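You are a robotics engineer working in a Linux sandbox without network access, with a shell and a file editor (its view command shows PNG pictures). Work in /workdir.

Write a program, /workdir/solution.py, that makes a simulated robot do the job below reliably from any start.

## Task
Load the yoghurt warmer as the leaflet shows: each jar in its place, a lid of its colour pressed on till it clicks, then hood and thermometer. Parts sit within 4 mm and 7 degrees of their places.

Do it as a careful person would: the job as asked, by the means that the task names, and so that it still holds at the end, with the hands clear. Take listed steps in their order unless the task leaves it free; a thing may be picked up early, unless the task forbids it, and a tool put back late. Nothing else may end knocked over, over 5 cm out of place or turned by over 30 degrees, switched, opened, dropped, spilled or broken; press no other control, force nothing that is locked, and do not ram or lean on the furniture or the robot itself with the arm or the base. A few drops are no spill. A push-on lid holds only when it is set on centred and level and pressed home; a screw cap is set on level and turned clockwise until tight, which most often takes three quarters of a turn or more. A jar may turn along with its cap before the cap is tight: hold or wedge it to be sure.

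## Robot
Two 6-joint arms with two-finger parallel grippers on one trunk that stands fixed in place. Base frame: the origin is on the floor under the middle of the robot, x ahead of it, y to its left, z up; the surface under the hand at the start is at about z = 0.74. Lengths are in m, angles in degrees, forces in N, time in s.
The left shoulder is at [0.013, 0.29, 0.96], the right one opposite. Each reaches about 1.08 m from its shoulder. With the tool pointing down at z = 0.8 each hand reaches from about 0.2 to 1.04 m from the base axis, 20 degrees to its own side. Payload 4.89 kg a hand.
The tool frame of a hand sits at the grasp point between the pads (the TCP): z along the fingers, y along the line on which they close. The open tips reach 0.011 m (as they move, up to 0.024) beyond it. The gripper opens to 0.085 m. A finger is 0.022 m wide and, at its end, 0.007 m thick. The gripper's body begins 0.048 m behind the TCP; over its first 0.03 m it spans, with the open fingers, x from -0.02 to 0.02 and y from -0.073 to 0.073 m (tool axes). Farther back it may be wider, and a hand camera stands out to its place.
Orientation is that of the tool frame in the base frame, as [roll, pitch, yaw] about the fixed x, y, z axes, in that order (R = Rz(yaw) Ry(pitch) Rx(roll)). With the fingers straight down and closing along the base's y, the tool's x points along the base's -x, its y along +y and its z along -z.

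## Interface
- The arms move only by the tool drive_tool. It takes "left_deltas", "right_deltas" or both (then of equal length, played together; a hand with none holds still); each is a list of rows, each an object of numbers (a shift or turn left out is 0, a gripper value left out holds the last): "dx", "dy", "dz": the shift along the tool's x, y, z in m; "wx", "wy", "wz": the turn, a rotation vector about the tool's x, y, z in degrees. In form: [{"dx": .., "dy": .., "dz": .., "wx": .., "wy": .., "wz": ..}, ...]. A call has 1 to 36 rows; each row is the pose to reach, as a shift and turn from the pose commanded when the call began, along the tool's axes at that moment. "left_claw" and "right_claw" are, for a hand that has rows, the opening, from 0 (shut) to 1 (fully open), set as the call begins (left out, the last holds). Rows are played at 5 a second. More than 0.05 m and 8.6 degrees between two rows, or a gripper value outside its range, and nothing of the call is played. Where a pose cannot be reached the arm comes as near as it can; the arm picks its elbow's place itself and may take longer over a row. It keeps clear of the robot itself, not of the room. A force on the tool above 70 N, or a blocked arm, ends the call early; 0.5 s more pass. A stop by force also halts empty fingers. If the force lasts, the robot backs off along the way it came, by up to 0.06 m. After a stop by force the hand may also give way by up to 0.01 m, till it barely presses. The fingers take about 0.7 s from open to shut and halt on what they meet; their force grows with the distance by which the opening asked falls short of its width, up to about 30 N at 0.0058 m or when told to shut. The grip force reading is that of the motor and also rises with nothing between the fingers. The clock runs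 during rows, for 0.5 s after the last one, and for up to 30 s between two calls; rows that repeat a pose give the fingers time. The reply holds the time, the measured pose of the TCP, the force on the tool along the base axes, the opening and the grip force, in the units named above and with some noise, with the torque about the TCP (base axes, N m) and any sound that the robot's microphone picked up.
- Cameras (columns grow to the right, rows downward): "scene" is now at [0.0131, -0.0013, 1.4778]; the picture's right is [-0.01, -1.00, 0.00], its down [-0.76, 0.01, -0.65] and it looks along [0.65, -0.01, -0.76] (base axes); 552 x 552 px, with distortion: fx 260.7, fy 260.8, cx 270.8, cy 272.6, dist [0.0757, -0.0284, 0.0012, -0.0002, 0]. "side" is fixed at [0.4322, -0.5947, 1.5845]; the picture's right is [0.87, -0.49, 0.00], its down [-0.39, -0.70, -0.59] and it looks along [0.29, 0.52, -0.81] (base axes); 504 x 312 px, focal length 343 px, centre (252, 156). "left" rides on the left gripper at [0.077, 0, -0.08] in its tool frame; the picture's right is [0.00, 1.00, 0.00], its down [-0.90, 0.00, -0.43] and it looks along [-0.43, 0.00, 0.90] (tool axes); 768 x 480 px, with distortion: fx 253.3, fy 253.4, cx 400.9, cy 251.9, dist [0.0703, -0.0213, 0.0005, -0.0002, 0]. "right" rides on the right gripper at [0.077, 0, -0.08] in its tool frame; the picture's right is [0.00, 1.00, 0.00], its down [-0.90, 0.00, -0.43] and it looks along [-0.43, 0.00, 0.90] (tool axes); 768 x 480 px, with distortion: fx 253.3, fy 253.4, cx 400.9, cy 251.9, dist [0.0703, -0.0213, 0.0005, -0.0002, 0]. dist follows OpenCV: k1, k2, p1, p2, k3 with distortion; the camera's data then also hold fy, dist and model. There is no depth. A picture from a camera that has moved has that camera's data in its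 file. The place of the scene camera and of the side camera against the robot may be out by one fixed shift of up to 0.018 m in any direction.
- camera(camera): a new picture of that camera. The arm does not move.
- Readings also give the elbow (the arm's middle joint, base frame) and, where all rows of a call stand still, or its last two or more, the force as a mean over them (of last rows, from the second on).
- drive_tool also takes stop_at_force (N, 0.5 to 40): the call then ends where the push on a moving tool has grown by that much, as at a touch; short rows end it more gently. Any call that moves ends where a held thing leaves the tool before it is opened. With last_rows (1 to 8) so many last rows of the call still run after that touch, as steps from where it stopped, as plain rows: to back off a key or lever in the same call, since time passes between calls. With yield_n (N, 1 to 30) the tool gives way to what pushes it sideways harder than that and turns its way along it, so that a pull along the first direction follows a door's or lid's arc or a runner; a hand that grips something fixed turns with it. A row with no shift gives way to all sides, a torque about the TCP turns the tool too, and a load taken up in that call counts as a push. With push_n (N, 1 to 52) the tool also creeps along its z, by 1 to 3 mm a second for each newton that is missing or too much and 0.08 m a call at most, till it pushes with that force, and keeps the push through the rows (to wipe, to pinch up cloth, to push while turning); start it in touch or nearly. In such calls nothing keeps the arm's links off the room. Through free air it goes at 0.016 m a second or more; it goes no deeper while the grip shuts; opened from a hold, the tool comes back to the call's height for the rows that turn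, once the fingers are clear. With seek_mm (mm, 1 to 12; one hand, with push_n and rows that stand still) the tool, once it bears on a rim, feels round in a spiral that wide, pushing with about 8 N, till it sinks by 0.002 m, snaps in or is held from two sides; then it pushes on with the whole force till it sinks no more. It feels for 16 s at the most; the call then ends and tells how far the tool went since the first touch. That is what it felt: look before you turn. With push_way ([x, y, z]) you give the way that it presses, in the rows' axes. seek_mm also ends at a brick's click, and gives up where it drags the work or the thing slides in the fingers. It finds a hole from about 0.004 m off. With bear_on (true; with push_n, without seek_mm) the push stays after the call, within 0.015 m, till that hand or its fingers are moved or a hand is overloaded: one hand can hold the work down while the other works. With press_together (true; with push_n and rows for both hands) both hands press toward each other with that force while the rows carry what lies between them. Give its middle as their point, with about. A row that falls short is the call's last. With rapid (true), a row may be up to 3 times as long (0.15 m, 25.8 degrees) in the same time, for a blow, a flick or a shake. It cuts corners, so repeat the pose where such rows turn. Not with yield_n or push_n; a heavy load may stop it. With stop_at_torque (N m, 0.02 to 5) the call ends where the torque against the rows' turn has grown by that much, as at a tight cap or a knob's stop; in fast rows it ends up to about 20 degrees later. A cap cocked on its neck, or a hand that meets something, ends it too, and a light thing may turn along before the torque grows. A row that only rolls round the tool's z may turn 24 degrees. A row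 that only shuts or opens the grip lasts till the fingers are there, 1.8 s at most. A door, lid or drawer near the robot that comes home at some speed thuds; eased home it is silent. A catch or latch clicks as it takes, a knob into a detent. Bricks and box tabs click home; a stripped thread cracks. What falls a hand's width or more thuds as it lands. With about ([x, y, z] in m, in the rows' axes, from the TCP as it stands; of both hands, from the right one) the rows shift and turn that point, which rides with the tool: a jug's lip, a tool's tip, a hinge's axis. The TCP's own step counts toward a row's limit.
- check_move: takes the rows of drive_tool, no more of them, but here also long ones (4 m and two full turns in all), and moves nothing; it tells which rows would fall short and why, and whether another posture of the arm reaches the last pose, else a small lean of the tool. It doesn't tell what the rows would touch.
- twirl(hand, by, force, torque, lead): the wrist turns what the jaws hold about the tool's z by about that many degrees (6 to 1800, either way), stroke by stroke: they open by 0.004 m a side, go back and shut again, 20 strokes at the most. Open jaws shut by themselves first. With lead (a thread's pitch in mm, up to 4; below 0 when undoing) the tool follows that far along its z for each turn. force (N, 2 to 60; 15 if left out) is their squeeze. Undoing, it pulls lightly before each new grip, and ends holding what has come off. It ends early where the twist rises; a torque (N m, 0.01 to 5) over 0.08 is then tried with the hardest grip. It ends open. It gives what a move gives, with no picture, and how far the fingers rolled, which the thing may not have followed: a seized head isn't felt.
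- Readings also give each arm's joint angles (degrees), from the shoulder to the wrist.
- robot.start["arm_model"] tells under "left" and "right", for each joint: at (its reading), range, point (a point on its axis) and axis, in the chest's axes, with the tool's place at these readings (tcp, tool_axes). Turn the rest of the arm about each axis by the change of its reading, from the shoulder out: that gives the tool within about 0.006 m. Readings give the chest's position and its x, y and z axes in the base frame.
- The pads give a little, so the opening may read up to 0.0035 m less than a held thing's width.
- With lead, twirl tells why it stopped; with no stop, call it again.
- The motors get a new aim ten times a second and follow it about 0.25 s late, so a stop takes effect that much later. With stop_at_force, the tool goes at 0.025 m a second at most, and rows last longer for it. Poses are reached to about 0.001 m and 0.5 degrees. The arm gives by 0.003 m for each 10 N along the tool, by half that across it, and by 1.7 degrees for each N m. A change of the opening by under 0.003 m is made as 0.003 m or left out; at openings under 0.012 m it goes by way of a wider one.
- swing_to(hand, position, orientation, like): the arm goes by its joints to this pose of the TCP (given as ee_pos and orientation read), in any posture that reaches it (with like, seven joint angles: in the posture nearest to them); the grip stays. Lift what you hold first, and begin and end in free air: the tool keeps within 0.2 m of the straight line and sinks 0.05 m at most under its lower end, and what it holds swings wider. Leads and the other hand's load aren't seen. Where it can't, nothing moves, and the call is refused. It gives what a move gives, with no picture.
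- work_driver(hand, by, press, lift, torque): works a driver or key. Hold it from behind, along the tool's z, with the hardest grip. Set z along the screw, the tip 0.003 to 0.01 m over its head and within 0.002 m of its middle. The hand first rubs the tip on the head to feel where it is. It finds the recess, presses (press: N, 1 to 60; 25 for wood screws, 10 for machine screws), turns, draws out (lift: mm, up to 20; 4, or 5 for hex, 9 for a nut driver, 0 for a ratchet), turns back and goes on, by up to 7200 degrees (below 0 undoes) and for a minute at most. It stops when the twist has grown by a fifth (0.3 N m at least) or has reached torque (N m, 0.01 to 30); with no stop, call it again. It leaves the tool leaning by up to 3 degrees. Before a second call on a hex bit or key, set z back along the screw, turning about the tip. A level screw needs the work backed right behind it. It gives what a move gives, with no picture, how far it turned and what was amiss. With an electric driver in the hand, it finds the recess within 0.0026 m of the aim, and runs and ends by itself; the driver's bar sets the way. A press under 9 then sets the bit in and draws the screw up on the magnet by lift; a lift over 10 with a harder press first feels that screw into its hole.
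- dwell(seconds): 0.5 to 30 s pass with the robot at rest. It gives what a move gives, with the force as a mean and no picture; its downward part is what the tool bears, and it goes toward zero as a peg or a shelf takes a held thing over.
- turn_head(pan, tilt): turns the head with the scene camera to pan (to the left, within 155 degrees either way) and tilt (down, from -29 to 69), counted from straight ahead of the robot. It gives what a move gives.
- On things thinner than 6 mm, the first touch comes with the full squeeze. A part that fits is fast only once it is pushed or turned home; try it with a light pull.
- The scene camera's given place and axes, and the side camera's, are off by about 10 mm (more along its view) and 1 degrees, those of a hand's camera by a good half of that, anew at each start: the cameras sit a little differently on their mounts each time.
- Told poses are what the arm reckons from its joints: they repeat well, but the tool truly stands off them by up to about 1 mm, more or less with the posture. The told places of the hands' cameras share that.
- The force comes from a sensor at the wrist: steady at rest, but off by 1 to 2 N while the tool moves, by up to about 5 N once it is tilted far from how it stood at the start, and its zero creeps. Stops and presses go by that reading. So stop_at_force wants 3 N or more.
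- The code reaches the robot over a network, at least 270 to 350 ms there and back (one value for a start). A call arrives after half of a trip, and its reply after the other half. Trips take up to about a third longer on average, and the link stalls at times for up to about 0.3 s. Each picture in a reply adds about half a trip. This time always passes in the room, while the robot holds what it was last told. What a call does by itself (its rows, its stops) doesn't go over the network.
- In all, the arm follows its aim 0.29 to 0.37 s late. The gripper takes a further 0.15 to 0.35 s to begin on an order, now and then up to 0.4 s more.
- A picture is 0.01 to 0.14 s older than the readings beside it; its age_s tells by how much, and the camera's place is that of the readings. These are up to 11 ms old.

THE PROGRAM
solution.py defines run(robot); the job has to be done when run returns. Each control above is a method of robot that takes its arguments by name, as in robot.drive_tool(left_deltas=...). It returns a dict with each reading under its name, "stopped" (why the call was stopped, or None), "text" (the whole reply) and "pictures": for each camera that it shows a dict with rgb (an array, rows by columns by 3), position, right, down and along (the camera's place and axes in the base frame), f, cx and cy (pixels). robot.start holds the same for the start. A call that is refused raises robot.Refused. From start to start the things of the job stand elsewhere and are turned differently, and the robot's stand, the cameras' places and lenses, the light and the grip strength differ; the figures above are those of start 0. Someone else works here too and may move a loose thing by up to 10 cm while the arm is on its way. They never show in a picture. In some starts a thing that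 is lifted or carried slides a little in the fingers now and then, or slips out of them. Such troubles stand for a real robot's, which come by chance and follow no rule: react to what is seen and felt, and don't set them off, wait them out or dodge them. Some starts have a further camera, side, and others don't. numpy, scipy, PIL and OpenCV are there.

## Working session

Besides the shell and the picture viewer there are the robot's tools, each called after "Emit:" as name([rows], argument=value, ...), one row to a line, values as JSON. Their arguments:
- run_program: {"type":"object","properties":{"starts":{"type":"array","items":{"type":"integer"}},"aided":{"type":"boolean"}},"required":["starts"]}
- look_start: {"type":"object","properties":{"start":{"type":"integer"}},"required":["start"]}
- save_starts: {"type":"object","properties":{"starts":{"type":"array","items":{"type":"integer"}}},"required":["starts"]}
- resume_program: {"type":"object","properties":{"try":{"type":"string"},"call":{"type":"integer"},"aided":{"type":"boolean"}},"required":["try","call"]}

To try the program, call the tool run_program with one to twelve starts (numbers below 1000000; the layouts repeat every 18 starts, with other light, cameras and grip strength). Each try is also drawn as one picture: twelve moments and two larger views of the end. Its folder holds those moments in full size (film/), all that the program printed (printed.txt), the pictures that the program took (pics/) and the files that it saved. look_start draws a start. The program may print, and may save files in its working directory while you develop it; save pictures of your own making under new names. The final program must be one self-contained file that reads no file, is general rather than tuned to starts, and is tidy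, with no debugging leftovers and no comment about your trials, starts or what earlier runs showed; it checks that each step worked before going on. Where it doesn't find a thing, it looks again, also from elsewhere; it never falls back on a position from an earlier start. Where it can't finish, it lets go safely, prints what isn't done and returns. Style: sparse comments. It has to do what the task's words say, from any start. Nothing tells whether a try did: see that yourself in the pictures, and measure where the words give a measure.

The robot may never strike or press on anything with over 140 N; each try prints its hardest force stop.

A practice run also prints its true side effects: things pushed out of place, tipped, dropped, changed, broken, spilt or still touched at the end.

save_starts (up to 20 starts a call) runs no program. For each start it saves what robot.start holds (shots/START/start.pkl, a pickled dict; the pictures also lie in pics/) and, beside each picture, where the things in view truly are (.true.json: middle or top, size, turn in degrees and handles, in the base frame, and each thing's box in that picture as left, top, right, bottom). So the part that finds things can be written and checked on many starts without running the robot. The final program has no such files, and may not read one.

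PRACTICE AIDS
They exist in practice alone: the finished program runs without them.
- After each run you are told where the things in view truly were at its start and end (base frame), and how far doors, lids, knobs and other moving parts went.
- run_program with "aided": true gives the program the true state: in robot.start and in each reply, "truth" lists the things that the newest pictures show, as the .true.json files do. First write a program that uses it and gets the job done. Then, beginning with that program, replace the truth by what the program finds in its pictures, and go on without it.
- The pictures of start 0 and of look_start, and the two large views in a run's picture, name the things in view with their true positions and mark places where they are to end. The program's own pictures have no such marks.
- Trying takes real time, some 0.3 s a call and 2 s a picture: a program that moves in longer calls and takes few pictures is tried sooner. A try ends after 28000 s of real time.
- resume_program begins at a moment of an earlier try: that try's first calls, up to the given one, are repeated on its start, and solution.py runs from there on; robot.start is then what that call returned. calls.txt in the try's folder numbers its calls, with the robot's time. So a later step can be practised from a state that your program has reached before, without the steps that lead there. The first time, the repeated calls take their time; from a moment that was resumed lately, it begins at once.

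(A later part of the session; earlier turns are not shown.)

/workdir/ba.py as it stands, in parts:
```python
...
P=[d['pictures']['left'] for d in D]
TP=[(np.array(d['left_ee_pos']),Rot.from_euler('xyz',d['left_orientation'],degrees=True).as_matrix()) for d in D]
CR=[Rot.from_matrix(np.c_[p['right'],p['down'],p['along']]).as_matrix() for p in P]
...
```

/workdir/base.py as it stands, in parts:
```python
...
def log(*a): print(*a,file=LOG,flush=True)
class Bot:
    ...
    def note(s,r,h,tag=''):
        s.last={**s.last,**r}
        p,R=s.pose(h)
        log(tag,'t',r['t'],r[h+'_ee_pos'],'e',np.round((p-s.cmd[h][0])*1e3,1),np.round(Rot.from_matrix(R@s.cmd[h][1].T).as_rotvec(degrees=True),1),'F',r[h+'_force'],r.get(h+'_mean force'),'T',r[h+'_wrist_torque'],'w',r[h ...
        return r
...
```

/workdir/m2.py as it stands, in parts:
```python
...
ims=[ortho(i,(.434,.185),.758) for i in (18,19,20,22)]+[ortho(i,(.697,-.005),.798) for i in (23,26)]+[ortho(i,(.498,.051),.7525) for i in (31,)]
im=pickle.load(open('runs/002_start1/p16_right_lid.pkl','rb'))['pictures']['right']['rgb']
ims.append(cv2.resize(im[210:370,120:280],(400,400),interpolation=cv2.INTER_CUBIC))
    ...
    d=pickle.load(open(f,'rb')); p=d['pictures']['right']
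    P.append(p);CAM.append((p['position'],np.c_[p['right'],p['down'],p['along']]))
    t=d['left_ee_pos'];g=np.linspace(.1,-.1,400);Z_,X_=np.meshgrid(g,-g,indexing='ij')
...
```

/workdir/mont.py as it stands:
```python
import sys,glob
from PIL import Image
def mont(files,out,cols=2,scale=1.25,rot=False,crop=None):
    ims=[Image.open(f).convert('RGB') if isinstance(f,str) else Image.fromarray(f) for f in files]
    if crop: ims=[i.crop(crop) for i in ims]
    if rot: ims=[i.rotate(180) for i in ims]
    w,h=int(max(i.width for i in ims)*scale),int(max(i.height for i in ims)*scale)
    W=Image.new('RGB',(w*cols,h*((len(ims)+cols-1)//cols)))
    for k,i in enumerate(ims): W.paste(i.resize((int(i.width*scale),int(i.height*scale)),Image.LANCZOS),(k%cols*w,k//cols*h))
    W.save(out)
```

View /workdir/v/a.png

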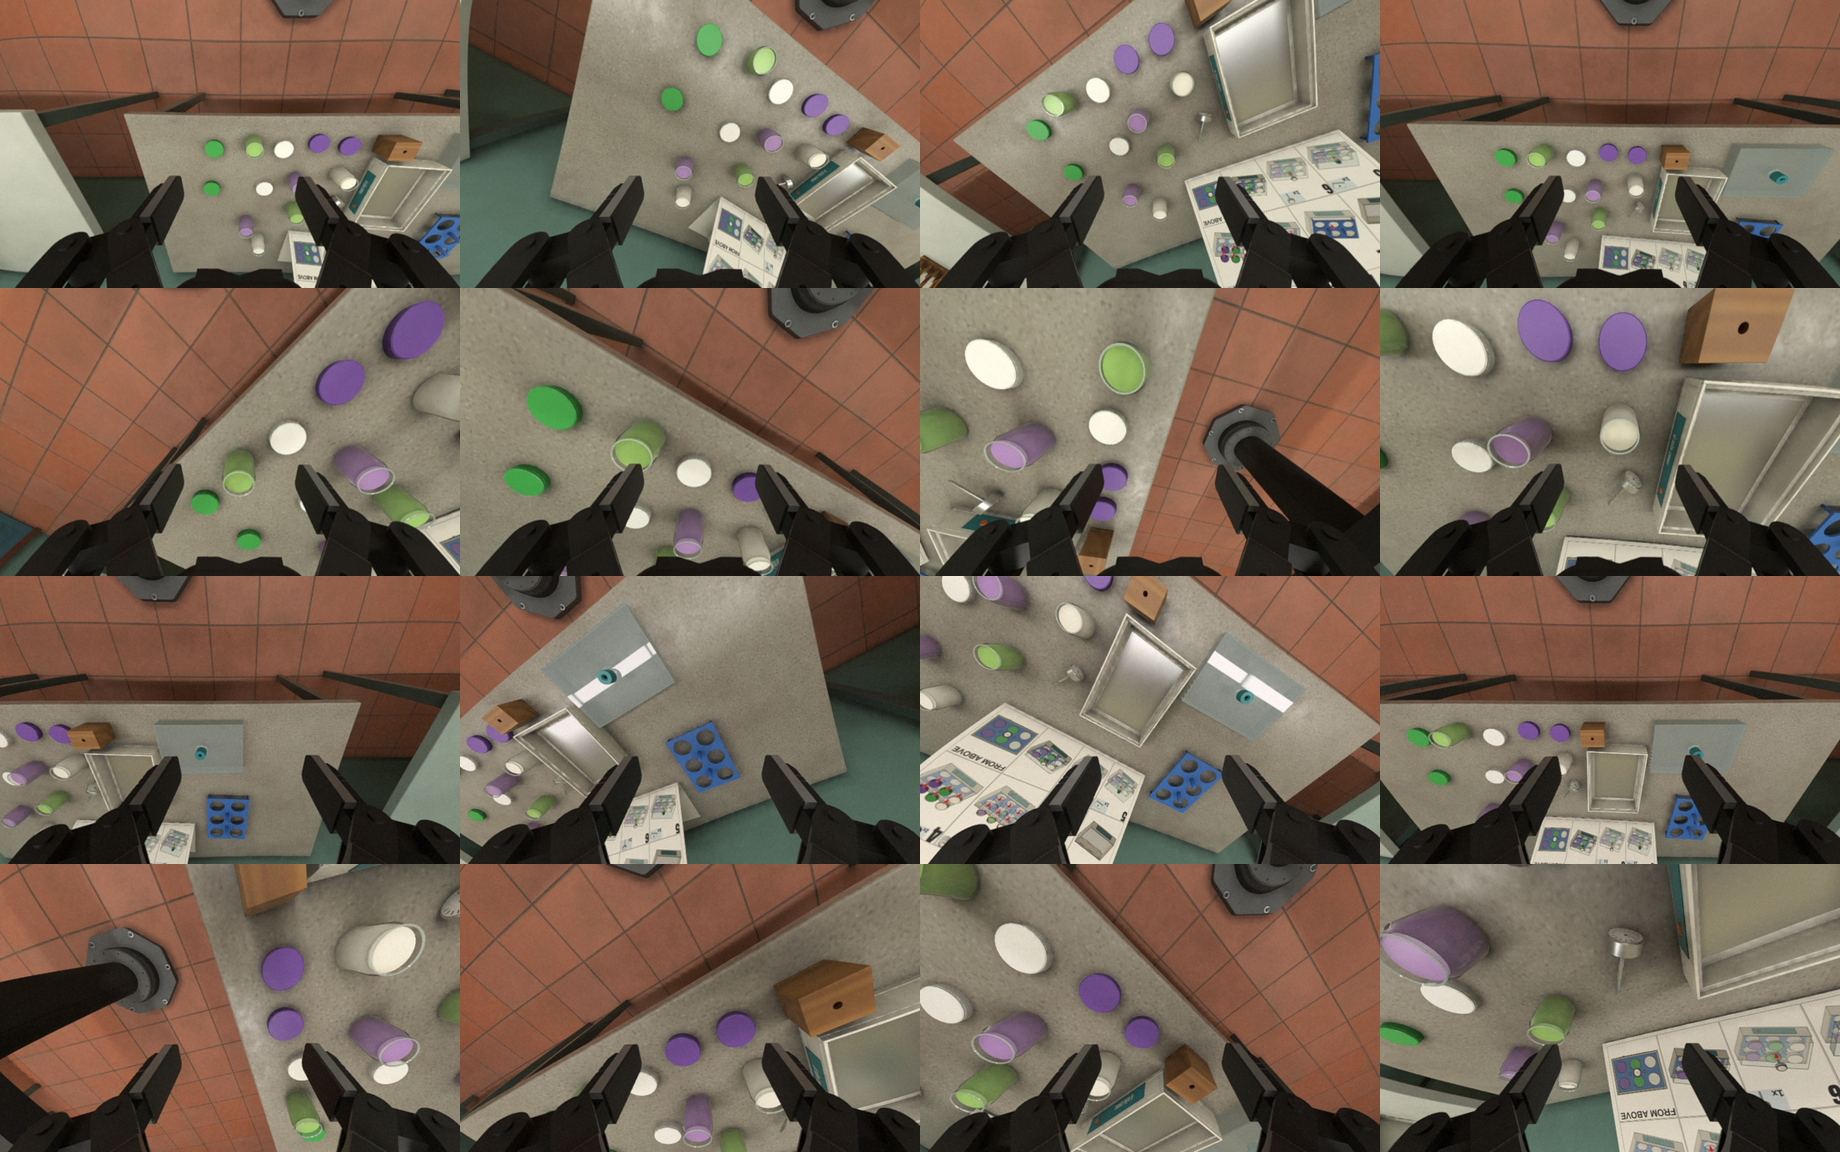

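View /workdir/v/b.png

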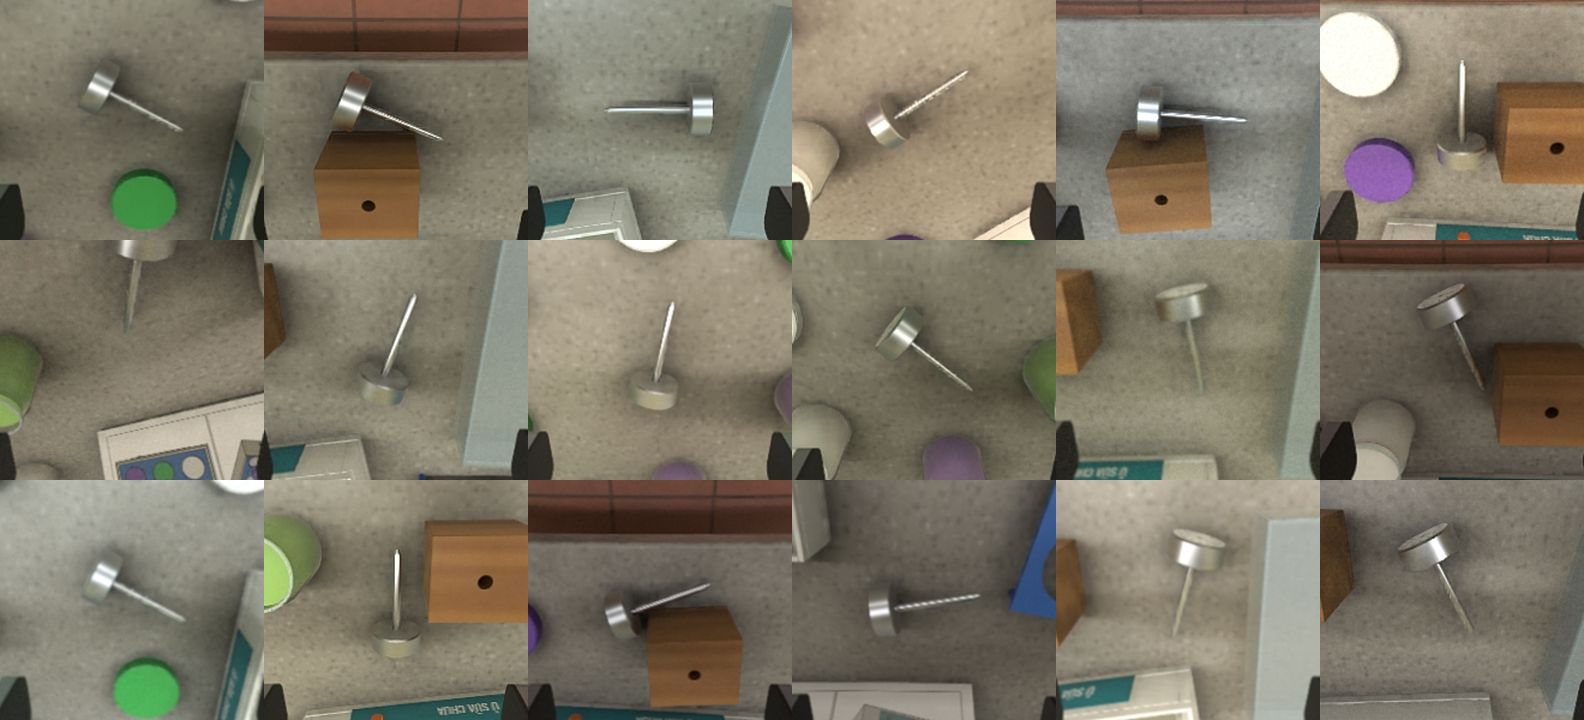

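```bash
cd /workdir; cat > s1_vision.py <<'E'
"""Loads the yoghurt warmer: rack, jars, lids, hood, thermometer."""
from collections import namedtuple

import cv2
import numpy as np
from scipy.optimize import least_squares
from scipy.spatial.transform import Rotation

MM = 0.001
TABLE = 0.74
UP = np.array([0.0, 0.0, 1.0])
COLOURS = ("white", "green", "purple")  # left to right, seen from the warmer's panel

# Heights count from a part's own foot.
WARMER_FLOOR, WARMER_LEDGE, WARMER_TOP = 10 * MM, 44 * MM, 50.8 * MM
RACK_PLATE, POST_TOP, POST_OFFSET = 21.8 * MM, 58 * MM, 36 * MM
HOLE_PITCH, HOLE_ROW = 72 * MM, 37 * MM
JAR_TOP, LID_TOP, LID_SEAT = 57.8 * MM, 12.4 * MM, 49.2 * MM
HOOD_TOP, KNOB_TOP = 38.2 * MM, 62 * MM
DIAL_RADIUS, DIAL_HALF, STEM_END = 18 * MM, 6 * MM, 66 * MM
BLOCK_TOP = 55 * MM
LEAFLET_HALF, LEAFLET_TOP, LEAFLET_LEAN = 0.2, 0.262, 0.5


def turn(axis, degrees):
    return Rotation.from_euler(axis, degrees, degrees=True).as_matrix()


def wrap(degrees, period=360.0):
    return (degrees + period / 2) % period - period / 2


def length(vectors):
    return np.linalg.norm(vectors, axis=-1)


def unit(vectors):
    return vectors / length(vectors)[..., None]


class Frame:
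    """A rigid pose; calling it maps local points into the parent frame."""

    def __init__(self, origin, axes=np.eye(3)):
        self.origin, self.axes = np.array(origin, float), axes

    def __call__(self, points):
        return np.asarray(points) @ self.axes.T + self.origin

    def __matmul__(self, other):
        return Frame(self(other.origin), self.axes @ other.axes)

    def inverse(self):
        return Frame(-self.origin @ self.axes, self.axes.T)

    @property
    def xy(self):
        return self.origin[:2]

    @property
    def yaw(self):
        return np.degrees(np.arctan2(self.axes[1, 0], self.axes[0, 0]))

    @property
    def lean(self):
        return np.degrees(np.arccos(np.clip(self.axes[2, 2], -1, 1)))


def flat(xy, height=0.0, yaw=0.0):
    return Frame([xy[0], xy[1], TABLE + height], turn("z", yaw))


# ---------------------------------------------------------------- pictures

def tip_reach(opening):
    """How far the fingertips stand out beyond the TCP."""
    return np.sqrt(0.057 ** 2 - (opening / 2 - 0.006) ** 2) - 0.0328


def lattice(xs, ys, zs):
    return np.stack(np.meshgrid(xs, ys, zs, indexing="ij"), -1).reshape(-1, 3)


def tool_frame(reply, side):
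    return Frame(reply[side + "_ee_pos"], turn("xyz", reply[side + "_orientation"]))


class View:
    """A hand camera's picture as log brightness, red/green and blue/green against the table."""

    def __init__(self, reply, side, mount, grey=None):
        self.picture = picture = reply["pictures"][side]
        axes = np.column_stack([picture["right"], picture["down"], picture["along"]])
        self.told = Frame(picture["position"], Rotation.from_matrix(axes).as_matrix())
        self.tool = tool_frame(reply, side)
        self.opening = reply[side + "_grip_width"]
        smooth = cv2.GaussianBlur(np.float32(picture["rgb"]), (0, 0), 0.7)
        red, green, blue = cv2.split(np.log(smooth + 8))
        tones = cv2.merge([(red + green + blue) / 3, red - green, blue - green])
        if grey is None:
            some = tones[:280:3, ::3].reshape(-1, 3)
            dull = (abs(some[:, 1] - 0.07) < 0.2) & (abs(some[:, 2] + 0.1) < 0.25)
            grey = np.median(some[dull & (some[:, 0] > 3.9)], axis=0)
        self.grey, self.tones = grey, tones - grey
        self.remount(mount)

    def camera_with(self, mount):
        return self.told @ Frame(mount[:3], Rotation.from_rotvec(mount[3:]).as_matrix())

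    def remount(self, mount):
        """Applies the camera's mounting error and blanks out the gripper."""
        self.camera = self.camera_with(mount)
        half, tip = self.opening / 2, tip_reach(self.opening)
        pad = lattice([-0.011, 0.011], [half, half + 0.012], [tip - 0.045, tip])
        link = np.r_[lattice([-0.017, 0.017], [half - 0.001, half + 0.026], [tip - 0.041]),
                     lattice([-0.02, 0.02], [0.012, 0.073], [-0.07])]
        palm = lattice([-0.02, 0.02], [0, 0.04], [-0.07, -0.047])
        hidden = np.zeros(self.tones.shape[:2], np.uint8)
        for part in (pad, link, palm):
            for mirror in (1, -1):
                corners = self.project(self.tool(part * [1, mirror, 1]))
                cv2.fillConvexPoly(hidden, cv2.convexHull(np.int32(corners)), 1)
        self.image = self.tones.copy()
        self.image[cv2.dilate(hidden, np.ones((7, 7), np.uint8)) > 0] = np.nan

    def project(self, points, camera=None):
        camera, lens = camera or self.camera, self.picture
        local = (points - camera.origin) @ camera.axes
        depth = np.maximum(local[..., 2], 0.005)
        x, y = local[..., 0] / depth, local[..., 1] / depth
        k1, k2, p1, p2, k3 = lens.get("dist", np.zeros(5))
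        r2 = np.minimum(x * x + y * y, 3.0)
        gain = 1 + r2 * (k1 + r2 * (k2 + r2 * k3))
        u = x * gain + 2 * p1 * x * y + p2 * (r2 + 2 * x * x)
        v = y * gain + 2 * p2 * x * y + p1 * (r2 + 2 * y * y)
        return np.stack([lens["f"] * u + lens["cx"] - 0.5,
                         lens.get("fy", lens["f"]) * v + lens["cy"] - 0.5], -1)

    def sample(self, points):
        """Tones at a 2-D array of points; NaN where they are out of sight."""
        return cv2.remap(self.image, np.float32(self.project(points)), None,
                         cv2.INTER_LINEAR, borderValue=(np.nan,) * 3)


# ---------------------------------------------------------------- outlines

def ramp(value, low, high):
    return np.clip((value - low) / (high - low), 0, 1)


TINTS = {
    "white": lambda v, r, b: ramp(v, 0.05, 0.25) * ramp(abs(r) + abs(b), 0.35, 0.2),
    "green": lambda v, r, b: ramp(np.minimum(-b, -2 * r), 0.1, 0.25),
    "purple": lambda v, r, b: ramp(np.minimum(b, 2 * r), 0.08, 0.2),
    "blue": lambda v, r, b: ramp(np.minimum(b, -r), 0.18, 0.32),
    "teal": lambda v, r, b: ramp(-r - 2 * abs(b - 0.1), 0.15, 0.35),
    "wood": lambda v, r, b: ramp(np.minimum(r, -b), 0.08, 0.18),
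    "clear": lambda v, r, b: ramp(b - r, 0.04, 0.14) * ramp(abs(r) + abs(b), 0.6, 0.4),
    "any": lambda v, r, b: 1 + 0 * v,
}


def tint(name, tones):
    return TINTS[name](tones[..., 0], tones[..., 1], tones[..., 2])


def dot(a, b):
    return np.einsum("...i,...i", a, b)


def border(name):
    """Cue for a step in colour that has the named tint on its inner side."""
    def cue(inner, _, outer):
        step = inner - outer
        size = np.maximum(step[..., 0], 0) if name == "white" else np.sqrt(dot(step, step))
        return tint(name, inner) * size
    return cue


def streak(inner, middle, outer):
    """Cue for a thin line: its colour is no blend of those on its two sides."""
    span, offset = outer - inner, middle - inner
    rest = offset - span * np.clip(dot(offset, span) / (dot(span, span) + 1e-6), 0, 1)[..., None]
    return 2 * np.sqrt(dot(rest, rest))


def bright_streak(inner, middle, outer):
    return 2 * np.maximum(middle[..., 0] - np.maximum(inner[..., 0], outer[..., 0]), 0)


def bluer(inner, _, outer):
    step = inner - outer
    return 1.5 * np.maximum(step[..., 2] - step[..., 1], 0) * tint("clear", inner)


# An edge is probed `gap` to either side of its points, along their outward normals.
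Edge = namedtuple("Edge", "points normals cue gap")


def ring(radius, height, cue, gap=0.6 * MM, centre=(0, 0), count=64):
    angles = np.linspace(0, 2 * np.pi, count, endpoint=False)
    normals = np.c_[np.cos(angles), np.sin(angles), np.zeros(count)]
    return Edge(normals * radius + [*centre, height], normals, cue, gap)


def line(start, end, height, cue, gap=0.6 * MM, count=24):
    along = unit(np.subtract(end, start, dtype=float))
    points = np.linspace([*start, height], [*end, height], count + 2)[1:-1]
    return Edge(points, np.tile([along[1], -along[0], 0], (count, 1)), cue, gap)


def joined(edges):
    return edges[0]._replace(points=np.concatenate([e.points for e in edges]),
                             normals=np.concatenate([e.normals for e in edges]))


def rectangle(a, b, height, cue, gap=0.6 * MM, count=24):
    corners = [(-a, -b), (a, -b), (a, b), (-a, b)]
    return joined([line(corners[i - 1], corners[i], height, cue, gap, count) for i in range(4)])


HOLES = [(column * HOLE_PITCH, row * HOLE_ROW) for column in (-1, 0, 1) for row in (-1, 1)]
LID = {c: [ring(26.7 * MM, LID_TOP, border(c))] for c in COLOURS}
YOGHURT = {c: [ring(22 * MM, 50 * MM, border(c))] for c in COLOURS}
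RIM = [ring(21.45 * MM, JAR_TOP, streak, 2 * MM, count=96)]
WARMER = [rectangle(116.8 * MM, 81.8 * MM, WARMER_TOP, bright_streak, 2.2 * MM, 40)]
RACK = [joined([rectangle(108.5 * MM, 73.5 * MM, RACK_PLATE, border("blue"))]
               + [ring(-26.2 * MM, RACK_PLATE, None, centre=h, count=32) for h in HOLES])]
KNOB = [ring(14 * MM, KNOB_TOP, border("teal"), count=48)]
HOOD = [rectangle(113.8 * MM, 78.9 * MM, HOOD_TOP, bluer, 1 * MM, 40)] + KNOB
BLOCK = [rectangle(25 * MM, 28 * MM, BLOCK_TOP, border("wood"), count=10)]
LEAFLET = ([line((0, LEAFLET_HALF), (0, -LEAFLET_HALF), 0, border("white"))]
           + [Edge(np.array([[z * LEAFLET_LEAN, s * LEAFLET_HALF, z] for s in (-1, 1)] * 3),
                   np.array([[0.0, s, 0] for s in (-1, 1)] * 3), border("white"), MM)
              for z in (0.02, 0.07, 0.13, 0.2)])


# ---------------------------------------------------------------- finding

def sweep(views, shape, centre, reach, yaws=(0,), height=0.0, step=2 * MM, slack=0):
    """Scores a level shape at each place and turn; gives the best score and turn per place."""
    margin = int(max(length(e.points[:, :2]).max() for e in shape) / step) + 2
    rows, columns = (2 * np.ceil(np.broadcast_to(reach, 2) / step) + 1).astype(int)
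    xs, ys = (c + (np.arange(n + 2 * margin) - n // 2 - margin) * step
              for c, n in zip(centre, (rows, columns)))
    angles = np.arange(16) * np.pi / 8
    grow = np.ones((2 * slack + 1,) * 2, np.uint8)
    layers = []
    for edge in shape:
        plane = lattice(xs, ys, [TABLE + height + edge.points[0, 2]]).reshape(len(xs), -1, 3)
        total = np.zeros((16, len(xs), len(ys)), np.float32)
        weights = np.zeros_like(total)
        gap = np.hypot(edge.gap / step, 1.3)
        for view in views:
            middle = view.sample(plane)
            weight = np.float32(unit(view.camera.origin - plane)[..., 2] ** 4)
            beside = [cv2.warpAffine(middle, np.array([[1, 0, -gap * np.sin(a)],
                                                       [0, 1, -gap * np.cos(a)]]),
                                     (len(ys), len(xs)), borderMode=cv2.BORDER_REPLICATE)
                      for a in angles]
            for k in range(16):
                cue = edge.cue(beside[k - 8], middle, beside[k])
                seen = ~np.isnan(cue)
                cue = np.where(seen, cue * cue / (cue * cue + 0.03), 0)
                total[k] += weight * cv2.dilate(cue, grow) * seen
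                weights[k] += weight * seen
        layers.append(total / (weights + 0.02 * len(views)))
    best = np.zeros((rows, columns), np.float32)
    best_yaw = np.zeros_like(best)
    for yaw in yaws:
        score, axes = np.zeros_like(best), turn("z", yaw)
        for edge, layer in zip(shape, layers):
            cells = np.rint(edge.points @ axes.T / step).astype(int) + margin
            normals = edge.normals @ axes.T
            ways = np.rint(np.arctan2(normals[:, 1], normals[:, 0]) * 8 / np.pi).astype(int)
            for (i, j, _), k in zip(cells, ways):
                score += layer[k, i:i + rows, j:j + columns]
        best_yaw[score > best] = yaw
        best = np.maximum(best, score)
    places = lattice(xs[margin:-margin], ys[margin:-margin], [TABLE + height])
    return best.ravel() / sum(len(e.points) for e in shape), places, best_yaw.ravel()


def peaks(swept, count=1, apart=0.04):
    """The best separate (score, pose) pairs of a sweep."""
    scores, places, yaws = swept
    found = []
    for _ in range(count):
        i = scores.argmax()
        found.append((scores[i], Frame(places[i], turn("z", yaws[i]))))
        scores = np.where(length(places - places[i]) < apart, 0, scores)
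    return found


def trace(view, edge, pose, reach, floor):
    """Follows each normal to the strongest cue: pixel, pixel-to-metre normal, found, visible."""
    step = 0.2 * MM
    n, gap = int(reach / step), int(round(edge.gap / step))
    points, normals = pose(edge.points), edge.normals @ pose.axes.T
    tangents = np.cross(pose.axes[:, 2], normals)
    probes = points[:, None] + normals[:, None] * np.arange(-n - gap, n + gap + 1)[:, None] * step
    tones = sum(view.sample(probes + tangents[:, None] * s * MM) for s in (-0.6, 0, 0.6)) / 3
    cue = edge.cue(tones[:, :-2 * gap], tones[:, gap:-gap], tones[:, 2 * gap:])
    visible = ~np.isnan(cue).any(axis=1)
    cue = np.nan_to_num(cue)
    offsets = np.arange(-n, n + 1) * step
    top = (cue * (1 - 0.3 * (offsets / reach) ** 2)).argmax(axis=1)
    strength = cue[np.arange(len(cue)), top]
    crest = np.maximum(cue - 0.7 * strength[:, None], 0)
    crest *= abs(offsets - offsets[top, None]) < 1.1 * MM
    shift = crest @ offsets / (crest.sum(axis=1) + 1e-9)
    hits = points + normals * shift[:, None]
    pixels = view.project(hits)
    across = (view.project(hits + tangents * MM) - pixels)[:, ::-1] * [1, -1]
    across *= MM / (dot(view.project(hits + normals * MM) - pixels, across)[:, None] + 1e-12)
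    return pixels, across, visible & (strength > floor) & (top > 0) & (top < 2 * n), visible


# Freedoms of a fit: how far a pose may stray, along and about the base axes (mm, degrees).
SLIDE, LEVEL = (20, 20, 0, 0, 0, 0), (20, 20, 0, 0, 0, 10)
Fit = namedtuple("Fit", "pose support seen")


def fit(views, shape, pose, freedom=LEVEL, reaches=(4, 2.5, 1.6), floor=0.05):
    """Draws an outline onto the pictures; support is the share of its visible part that matches."""
    spread = np.r_[np.multiply(freedom[:3], MM), np.radians(freedom[3:])]
    free = np.flatnonzero(spread)
    pivot = pose(np.concatenate([e.points for e in shape]).mean(axis=0))

    def moved(values):
        change = np.zeros(6)
        change[free] = values * spread[free]
        spin = Rotation.from_rotvec(change[3:]).as_matrix()
        return Frame(pivot + change[:3] - spin @ pivot, spin) @ pose

    def misses(values):
        frame = moved(values)
        return np.concatenate([dot(view.project(frame(points)) - pixels, across)[found]
                               for view, points, pixels, across, found, _ in traces])

    values = np.zeros(len(free))
    for reach in reaches:
        traces = [(view, edge.points, *trace(view, edge, moved(values), reach * MM, floor))
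                  for view in views for edge in shape]
        for scale in np.array([0.5, 0.3, 0.2, 0.2]) * reach * MM:
            miss = misses(values)
            slopes = np.array([(misses(values + 1e-3 * e) - miss) / 1e-3
                               for e in np.eye(len(free))])
            weighted = slopes / (1 + (miss / scale) ** 2) ** 2 / (0.7 * MM) ** 2
            values = values - np.linalg.solve(weighted @ slopes.T + np.eye(len(free)),
                                              weighted @ miss + values)
    visible = np.concatenate([t[-1] for t in traces])
    matched = np.sum(abs(misses(values)) < 0.35 * reaches[-1] * MM)
    return Fit(moved(values), matched / max(visible.sum(), 0.2 * len(visible)), visible.mean())


def locate(view, shape, pose, reach, swing=0, coarse=None):
    """Finds a level shape near its expected pose in one close picture."""
    yaws = pose.yaw + np.arange(-swing, swing + 0.5, 1.0)
    swept = sweep([view], coarse or shape, pose.xy, reach, yaws, pose.origin[2] - TABLE, 1.2 * MM)
    return fit([view], shape, peaks(swept)[0][1], LEVEL if swing else SLIDE)


def calibrate(views, marks, mount, reach):
    """The mounting error that makes round things (coarse shape, shape, pose) agree in all views."""
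    sightings = []
    for view in views:
        for i, (coarse, shape, pose) in enumerate(marks):
            top = UP * shape[0].points[0, 2]
            sight = view.camera.origin - pose(top)
            if unit(sight)[2] < 0.6 or np.isnan(view.sample(pose(top)[None, None])).any():
                continue
            found = locate(view, shape, pose, reach, coarse=coarse)
            if found.support > 0.6 and found.seen > 0.8:
                sightings.append((view, i, top[2], view.project(found.pose(top))))

    def misses(values):
        cameras = {view: view.camera_with(values[:6]) for view in views}
        shifts = values[7:].reshape(-1, 2)
        errors = [view.project(np.r_[marks[i][2].xy + shifts[i], TABLE + values[6] + top],
                               cameras[view]) - pixel for view, i, top, pixel in sightings]
        return np.concatenate(errors + [values[:6] * 20, values[6:7] * 500, values[7:]])

    values = np.r_[mount, np.zeros(1 + 2 * len(marks))]
    for loss in ("soft_l1", "cauchy"):
        values = least_squares(misses, values, loss=loss, f_scale=0.5, x_scale=MM).x
    for view in views:
        view.remount(values[:6])
    return values[:6], len(sightings), np.median(abs(misses(values)[:2 * len(sightings)]))
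E
cat > off.py <<'E'
import pickle,glob,time,sys,os
import numpy as np,cv2
np.set_printoptions(precision=1,suppress=True,linewidth=170)
cv2.setNumThreads(1)
from s1_vision import *
from mont import mont
DS=sorted(glob.glob('runs/00[56]_*'))
def load(d,cal=True):
    V={'left':[],'right':[]};T={}
    M=pickle.load(open('v/cal_'+os.path.basename(d),'rb')) if cal else {'left':np.zeros(6),'right':np.zeros(6)}
    for s in V:
        fs=sorted(glob.glob(d+f'/p*_{s}_*.pkl')); rs=[pickle.load(open(f,'rb')) for f in fs]
        grey=np.median([View(r,s,M[s]).grey for r in rs[:4]],0)
        for f,r in zip(fs,rs):
            v=View(r,s,M[s],grey);v.tag=f[:-4].split('_')[-1];V[s].append(v)
            for t in r['truth']:
                if not any(k[0]==t['name'] and np.allclose(k[1],t['centre'],atol=.01) for k in T): T[(t['name'],tuple(t['centre']))]=t
    return V,list(T.values())
def err(T,name,pose):
    t=min([t for t in T if name in t['name']],key=lambda t:length(t['centre'][:2]-pose.xy))
    return np.r_[(pose.xy-t['centre'][:2])*1e3,wrap(pose.yaw-t['yaw'],180)]
def draw(v,items):
    im=np.ascontiguousarray(v.picture['rgb']).copy()
    for shape,pose in items:
        for e in shape:
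            for u in np.rint(v.project(pose(e.points))).astype(int):
                if 0<=u[0]<768 and 0<=u[1]<480: im[u[1],u[0]]=(255,0,0)
    return im
def par(f,xs=DS):
    from multiprocessing import Pool
    with Pool(2) as p: return p.map(f,xs,1)
E
cat > t1.py <<'E'
from off import *
def job(d):
    V,T=load(d,False);t0=time.time()
    sv=V['left'][:4]+V['right'][:4]
    marks=[];sc=[]
    for c in COLOURS[1:]:
        for s,p in peaks(sweep(sv,LID[c],(.75,.05),(.42,.65),step=3*MM,slack=1),2): marks.append((LID[c],LID[c],p));sc.append(length(err(T,'lid',p)[:2]))
    M={};o=d[-3:]+' init %.0f'%max(sc)
    for s in V: M[s],n,e=calibrate(V[s][:7],marks,np.zeros(6),.02)
    marks=[];lo=[];hi=[];es=[]
    for c in COLOURS:
        for co,sh,n in((LID[c],LID[c],'lid'),(YOGHURT[c],RIM,'yoghurt jar')):
            pk=peaks(sweep(sv,co,(.75,.05),(.42,.65),step=2.5*MM),3)
            marks+=[(co,sh,p) for s,p in pk[:2]];lo.append(pk[1][0]);hi.append(pk[2][0]);es+=[length(err(T,n,p)[:2]) for s,p in pk[:2]]
    o+=' lo %s hi %s e %.0f'%(np.int32(np.array(lo)*100),np.int32(np.array(hi)*100),max(es))
    for s in V:
        m,n,e=calibrate(V[s][:7],marks,M[s],.006);o+=' %s %d %.2f d%.1f'%(np.r_[m[:3]*1e3,np.degrees(m[3:])],n,e,length(m[:3]-M[s][:3])*1e3);M[s]=m
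    pickle.dump(M,open('v/cal_'+os.path.basename(d),'wb'))
    return o+' %.0fs'%(time.time()-t0)
print('\n'.join(par(job)))
E
OMP_NUM_THREADS=1 python3 t1.py
```

```text
t18 init 9 lo [82 48 84 60 83 55] hi [20 47 43 35 29 40] e 3 [-3.6  4.2  1.6  0.2  0.2 -0.4] 17 0.10 d0.4 [-3.3 -2.9  8.7 -0.1 -0.2 -0.6] 44 0.09 d2.7 5s
t19 init 8 lo [73 61 79 59 78 46] hi [34 37 36 42 28 41] e 3 [ 0.4 -1.   8.8  1.1  0.1  0.1] 21 0.09 d3.0 [-2.2  3.  -8.4 -0.2 -0.2 -0.3] 43 0.12 d3.6 5s
t20 init 3 lo [81 66 86 61 84 47] hi [25 39 40 48 30 36] e 4 [ 1.3  1.9 -2.5 -0.3  0.  -0.1] 19 0.04 d1.2 [ 2.6  1.2 -1.6  0.1 -0.3  0.2] 39 0.06 d0.5 5s
t21 init 10 lo [45 37 70 44 69 43] hi [24 28 34 38 27 42] e 111 [ 2.4  3.2 -2.  -0.4 -0.3 -0. ] 26 0.11 d1.7 [-0. -0.  0.  0. -0.  0.] 2 0.00 d0.0 5s
t22 init 5 lo [84 59 86 61 83 55] hi [23 37 37 35 29 35] e 3 [-3.7 -4.3  2.6 -0.4 -0.1  0.1] 28 0.06 d0.5 [ 6.6  3.  -0.7 -0.1  0.2 -0. ] 44 0.11 d0.5 5s
t23 init 4 lo [78 58 86 55 82 44] hi [23 33 36 40 34 33] e 3 [-6.2  0.5 -3.6 -0.1 -0.1 -0.1] 25 0.05 d1.0 [-2.6 -1.6 -2.8 -0.5  0.4  0.7] 45 0.11 d1.5 5s
t24 init 12 lo [72 38 83 52 79 50] hi [23 34 33 52 30 32] e 190 [ 1.6  5.1  1.7 -0.1  0.1 -0. ] 4 0.00 d5.7 [ 0.7  3.6 -0.  -0.7  0.2 -0.5] 40 0.11 d0.8 5s
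t25 init 6 lo [80 61 83 59 82 54] hi [28 38 39 50 25 40] e 3 [ 1.2  2.2  6.6 -0.5 -0.3  0.1] 14 0.09 d6.2 [-0.7 -0.8  1.1  0.2  0.8  0.1] 42 0.10 d0.6 5s
t26 init 9 lo [72 61 86 68 79 47] hi [23 34 34 42 33 43] e 3 [-0.2 -0.4 -6.3 -0.2 -0.2 -0. ] 21 0.06 d1.9 [-4.7  1.3  5.7 -0.1 -0.4  0.6] 41 0.08 d0.7 5s
t27 init 2 lo [82 65 85 66 83 51] hi [25 48 44 43 29 41] e 2 [-6.  -5.9 -0.9 -0.4  0.  -0.3] 21 0.05 d0.9 [ 2.7 -2.7  5.1  0.   0.1  0.2] 43 0.10 d1.3 5s
t28 init 6 lo [84 49 86 57 82 49] hi [23 27 33 34 29 34] e 2 [-2.6  5.7  2.2  0.1 -0.1  0.2] 19 0.10 d0.4 [-1.3  1.6  4.5  0.1 -0.1  0.1] 44 0.17 d0.4 5s
t29 init 10 lo [45 44 64 51 56 37] hi [19 42 40 28 26 34] e 160 [-5.3  4.   0.7 -0.3 -0.8 -0.1] 15 0.06 d0.9 [  7.7   6.7 -14.3  -0.1  -0.2   0.1] 22 0.11 d15.6 5s
rt0 init 5 lo [74 46 84 56 82 52] hi [18 45 42 34 29 37] e 3 [-5.1  0.4  0.2  0.8  0.  -0.2] 14 0.08 d0.7 [-0.4  1.7 -5.6 -0.3  0.4 -0.1] 39 0.10 d3.1 5s
t30 init 5 lo [80 52 85 61 83 44] hi [23 30 35 36 35 31] e 4 [ 0.8 -5.2 -6.2 -0.1 -0.3 -0.1] 30 0.07 d1.5 [ -1.    0.  -10.6  -0.3  -0.    0.3] 35 0.11 d4.8 5s
t31 init 6 lo [83 61 82 60 83 57] hi [22 37 36 41 34 40] e 3 [ -0.1  -4.8 -10.2   0.2  -0.1  -0.1] 30 0.10 d4.2 [-2.9  1.9  3.9 -0.2  0.1 -0. ] 41 0.08 d0.4 5s
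t32 init 3 lo [86 47 87 60 83 54] hi [26 29 40 36 27 34] e 3 [-1.1 -8.  -0.9 -0.4 -0.2 -0.6] 24 0.09 d0.5 [ 7.5  0.6 -3.   0.7 -0.4 -0. ] 43 0.11 d0.8 5s
t33 init 7 lo [59 37 78 58 77 52] hi [25 34 34 46 27 31] e 90 [ 0.9  0.5 11.6  0.1  0.2  0.1] 5 0.00 d11.6 [ 3.7 -2.5  1.8 -0.1  0.3 -0.2] 49 0.11 d0.7 5s
t34 init 13 lo [76 40 75 58 73 48] hi [19 34 32 42 29 36] e 116 [ 0.  0.  0. -0.  0. -0.] 2 0.00 d0.0 [ 2.2 -1.4 -7.1 -0.2  0.6  0.8] 43 0.11 d2.3 5s
t35 init 6 lo [74 45 63 56 71 43] hi [32 31 42 32 30 32] e 5 [-0.1  0.  -0.1 -0.  -0.  -0. ] 4 0.00 d0.1 [ 0.6  5.  -1.3 -0.5  0.  -0.1] 42 0.12 d1.7 5s
```

```bash
cd /workdir; python3 - <<'E'
s=open('s1_vision.py').read()
a=s.index('def locate(');
s=s[:a]+'''def locate(view, shape, pose, reach, swing=0, coarse=None, freedom=None):
    """Finds a level shape near its expected pose in one close picture."""
    yaws = pose.yaw + np.arange(-swing, swing + 0.5, 1.0)
    swept = sweep([view], coarse or shape, pose.xy, reach, yaws, pose.origin[2] - TABLE, 1.5 * MM)
    return fit([view], shape, peaks(swept)[0][1], freedom or (LEVEL if swing else SLIDE))


def calibrate(views, marks, mount, reach):
    """The mounting error that makes round things (coarse shape, shape, pose) agree in all views."""
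    sightings = []
    for view in views:
        for i, (coarse, shape, pose) in enumerate(marks):
            top = UP * shape[0].points[0, 2]
            sight = view.camera.origin - pose(top)
            if unit(sight)[2] < 0.6 or np.isnan(view.sample(pose(top)[None, None])).any():
                continue
            found = locate(view, shape, pose, reach, coarse=coarse, freedom=(20, 20, 20, 0, 0, 0))
            if found.support > 0.6 and found.seen > 0.8:
                sightings.append((view, i, top[2], view.project(found.pose(top))))

    def misses(values):
        cameras = {view: view.camera_with(values[:6]) for view in views}
        shifts = values[6:].reshape(-1, 2)
        errors = [view.project(np.r_[marks[i][2].xy + shifts[i], TABLE + top], cameras[view])
                  - pixel for view, i, top, pixel in sightings]
        return np.concatenate(errors + [values[:6] * 15, values[6:]])

    values = np.r_[mount, np.zeros(2 * len(marks))]
    for loss in ("soft_l1", "cauchy"):
        values = least_squares(misses, values, loss=loss, f_scale=0.5, x_scale=MM).x
    for view in views:
        view.remount(values[:6])
    agreed = length(misses(values)[:2 * len(sightings)].reshape(-1, 2)) < 1
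    return values[:6], agreed.sum()
'''
s=s.replace('''YOGHURT = {c: [ring(22 * MM, 50 * MM, border(c))] for c in COLOURS}
RIM = [ring(21.45 * MM, JAR_TOP, streak, 2 * MM, count=96)]
''','''RIM = [ring(21.45 * MM, JAR_TOP, streak, 2 * MM, count=96)]
JAR = {c: [ring(21.5 * MM, 50 * MM, border(c), count=96)] + RIM for c in COLOURS}
''')
open('s1_vision.py','w').write(s)
E
cat > t1.py <<'E'
from off import *
def job(d):
    V,T=load(d,False);t0=time.time()
    sv=V['left'][:4]+V['right'][:4]
    marks=[];sc=[]
    for c in COLOURS[1:]:
        for s,p in peaks(sweep(sv,LID[c],(.75,.05),(.42,.65),step=3*MM,slack=1),2): marks.append((LID[c],LID[c],p));sc.append(length(err(T,'lid',p)[:2]))
    M={};o=d[-2:]
    for s in V: M[s],n=calibrate(V[s][:7],marks,np.zeros(6),.025)
    marks=[];lo=[];hi=[];es=[];lids=[]
    for n in('lid','yoghurt jar'):
        for c in COLOURS:
            co,sh=(LID[c],LID[c]) if n=='lid' else (JAR[c],RIM)
            sc,pl,y=sweep(sv,co,(.75,.05),(.42,.65),step=2*MM)
            for p in lids: sc[length(pl-p.origin)<.04]=0
            pk=peaks((sc,pl,y),3)
            if n=='lid': lids+=[p for s,p in pk[:2]]
            marks+=[(co,sh,p) for s,p in pk[:2]];lo.append(pk[1][0]);hi.append(pk[2][0]);es+=[length(err(T,n,p)[:2]) for s,p in pk[:2]]
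    o+=' lo %s hi %s e %.0f'%(np.int32(np.array(lo)*100),np.int32(np.array(hi)*100),max(es))
    for s in V:
        m,n=calibrate(V[s][:7],marks,M[s],.006);o+=' %s %d d%.1f'%(m[:3]*1e3,n,length(m[:3]-M[s][:3])*1e3);M[s]=m
    pickle.dump(M,open('v/cal_'+os.path.basename(d),'wb'))
    return o
print('\n'.join(par(job)))
E
time OMP_NUM_THREADS=1 python3 t1.py
```

```text
18 lo [81 83 81 28 52 48] hi [20 38 23 25 24 25] e 2 [-3.7  4.2  1.6] 17 d0.5 [-3.5 -2.9  8.8] 44 d0.5
19 lo [83 84 82 38 57 45] hi [29 35 24 31 24 27] e 2 [ 0.3 -0.8  8.4] 26 d0.5 [-2.3  3.  -8.3] 50 d0.2
20 lo [81 85 83 36 54 41] hi [20 32 26 28 20 28] e 1 [ 1.2  2.1 -2.7] 20 d0.5 [ 2.6  1.2 -1.7] 40 d0.2
21 lo [74 86 78 33 51 51] hi [20 33 30 27 25 24] e 3 [ 2.2  3.9 -2.3] 29 d1.3 [ 0.3  0.4 14.4] 44 d0.3
22 lo [83 84 82 31 47 44] hi [20 33 23 28 20 23] e 2 [-3.8 -4.2  2.5] 29 d0.2 [ 6.6  3.2 -0.9] 45 d0.3
23 lo [78 84 81 33 41 35] hi [20 30 30 24 18 24] e 1 [-6.2  0.5 -3.6] 27 d0.2 [-2.6 -1.4 -2.8] 46 d0.7
24 lo [80 82 81 22 44 36] hi [24 29 25 21 21 20] e 2 [-2.4  3.4  6.7] 12 d1.9 [ 0.6  3.6 -0.1] 44 d0.4
25 lo [83 83 81 32 49 47] hi [23 34 20 27 25 22] e 1 [1.4 2.3 6.5] 20 d1.4 [-0.6 -0.8  1. ] 40 d0.6
26 lo [70 84 78 36 53 42] hi [23 28 27 28 20 23] e 2 [-0.3 -0.3 -6.4] 22 d6.6 [-4.7  1.1  5.7] 42 d0.3
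27 lo [81 83 81 35 52 46] hi [23 37 24 31 24 30] e 1 [-6.1 -6.  -1.1] 21 d0.8 [ 2.5 -2.7  5.2] 44 d0.4
28 lo [81 84 80 24 41 43] hi [20 28 23 22 21 19] e 3 [-2.7  5.9  1.9] 19 d0.4 [-1.2  1.6  4.4] 42 d0.5
29 lo [80 87 81 34 60 44] hi [22 36 24 31 26 31] e 2 [-5.3  3.8  1. ] 18 d0.5 [  7.6   5.3 -13.1] 46 d1.4
t0 lo [77 83 80 26 46 45] hi [18 37 23 25 21 21] e 2 [-5.1  0.3  0. ] 16 d0.3 [-0.3  1.8 -5.6] 42 d0.3
30 lo [79 82 79 29 57 29] hi [22 31 29 28 26 28] e 2 [ 0.7 -5.2 -6.2] 33 d0.5 [ -0.9  -0.3 -10.8] 43 d3.9
31 lo [83 81 82 32 44 48] hi [19 30 28 30 23 25] e 1 [ -0.1  -4.7 -10.2] 28 d0.5 [-2.9  1.8  3.6] 44 d0.1
32 lo [85 85 81 27 51 45] hi [24 34 22 25 22 25] e 2 [-1.2 -7.9 -1. ] 27 d0.4 [ 7.5  0.6 -2.9] 51 d0.6
33 lo [78 84 82 24 46 46] hi [21 34 24 24 22 21] e 2 [-0.6  1.6  7.4] 22 d0.4 [ 3.7 -2.2  1.7] 49 d0.7
34 lo [81 85 82 24 45 44] hi [19 29 30 22 23 17] e 3 [ 1.2  1.1 13.7] 25 d0.6 [ 2.2 -1.3 -7.1] 50 d0.7
35 lo [78 83 81 26 49 28] hi [24 33 25 20 17 20] e 2 [-5.4  1.6 -7.8] 21 d0.6 [ 0.6  5.2 -1.4] 44 d0.9
real	1m34.312s
user	2m53.843s
sys	0m5.271s
```

```bash
cd /workdir; cat > t2.py <<'E'
from off import *
ims=[]
for i in (6,10,16,17,18,13):
    V,T=load(DS[i]);sv=V['right'][:4]+V['left'][2:4]
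    for t in [t for t in T if ('plain' if i!=13 else 'taro') in t['name']]:
        g=np.linspace(-.05,.05,110);pl=lattice(t['centre'][0]+g,t['centre'][1]+g,[.79]).reshape(110,110,3)
        for v in sv: ims.append(cv2.remap(v.picture['rgb'],np.float32(v.project(pl)),None,cv2.INTER_CUBIC))
mont(ims,'v/a.png',cols=12,scale=1)
E
python3 t2.py
```

```text
(no output)
```

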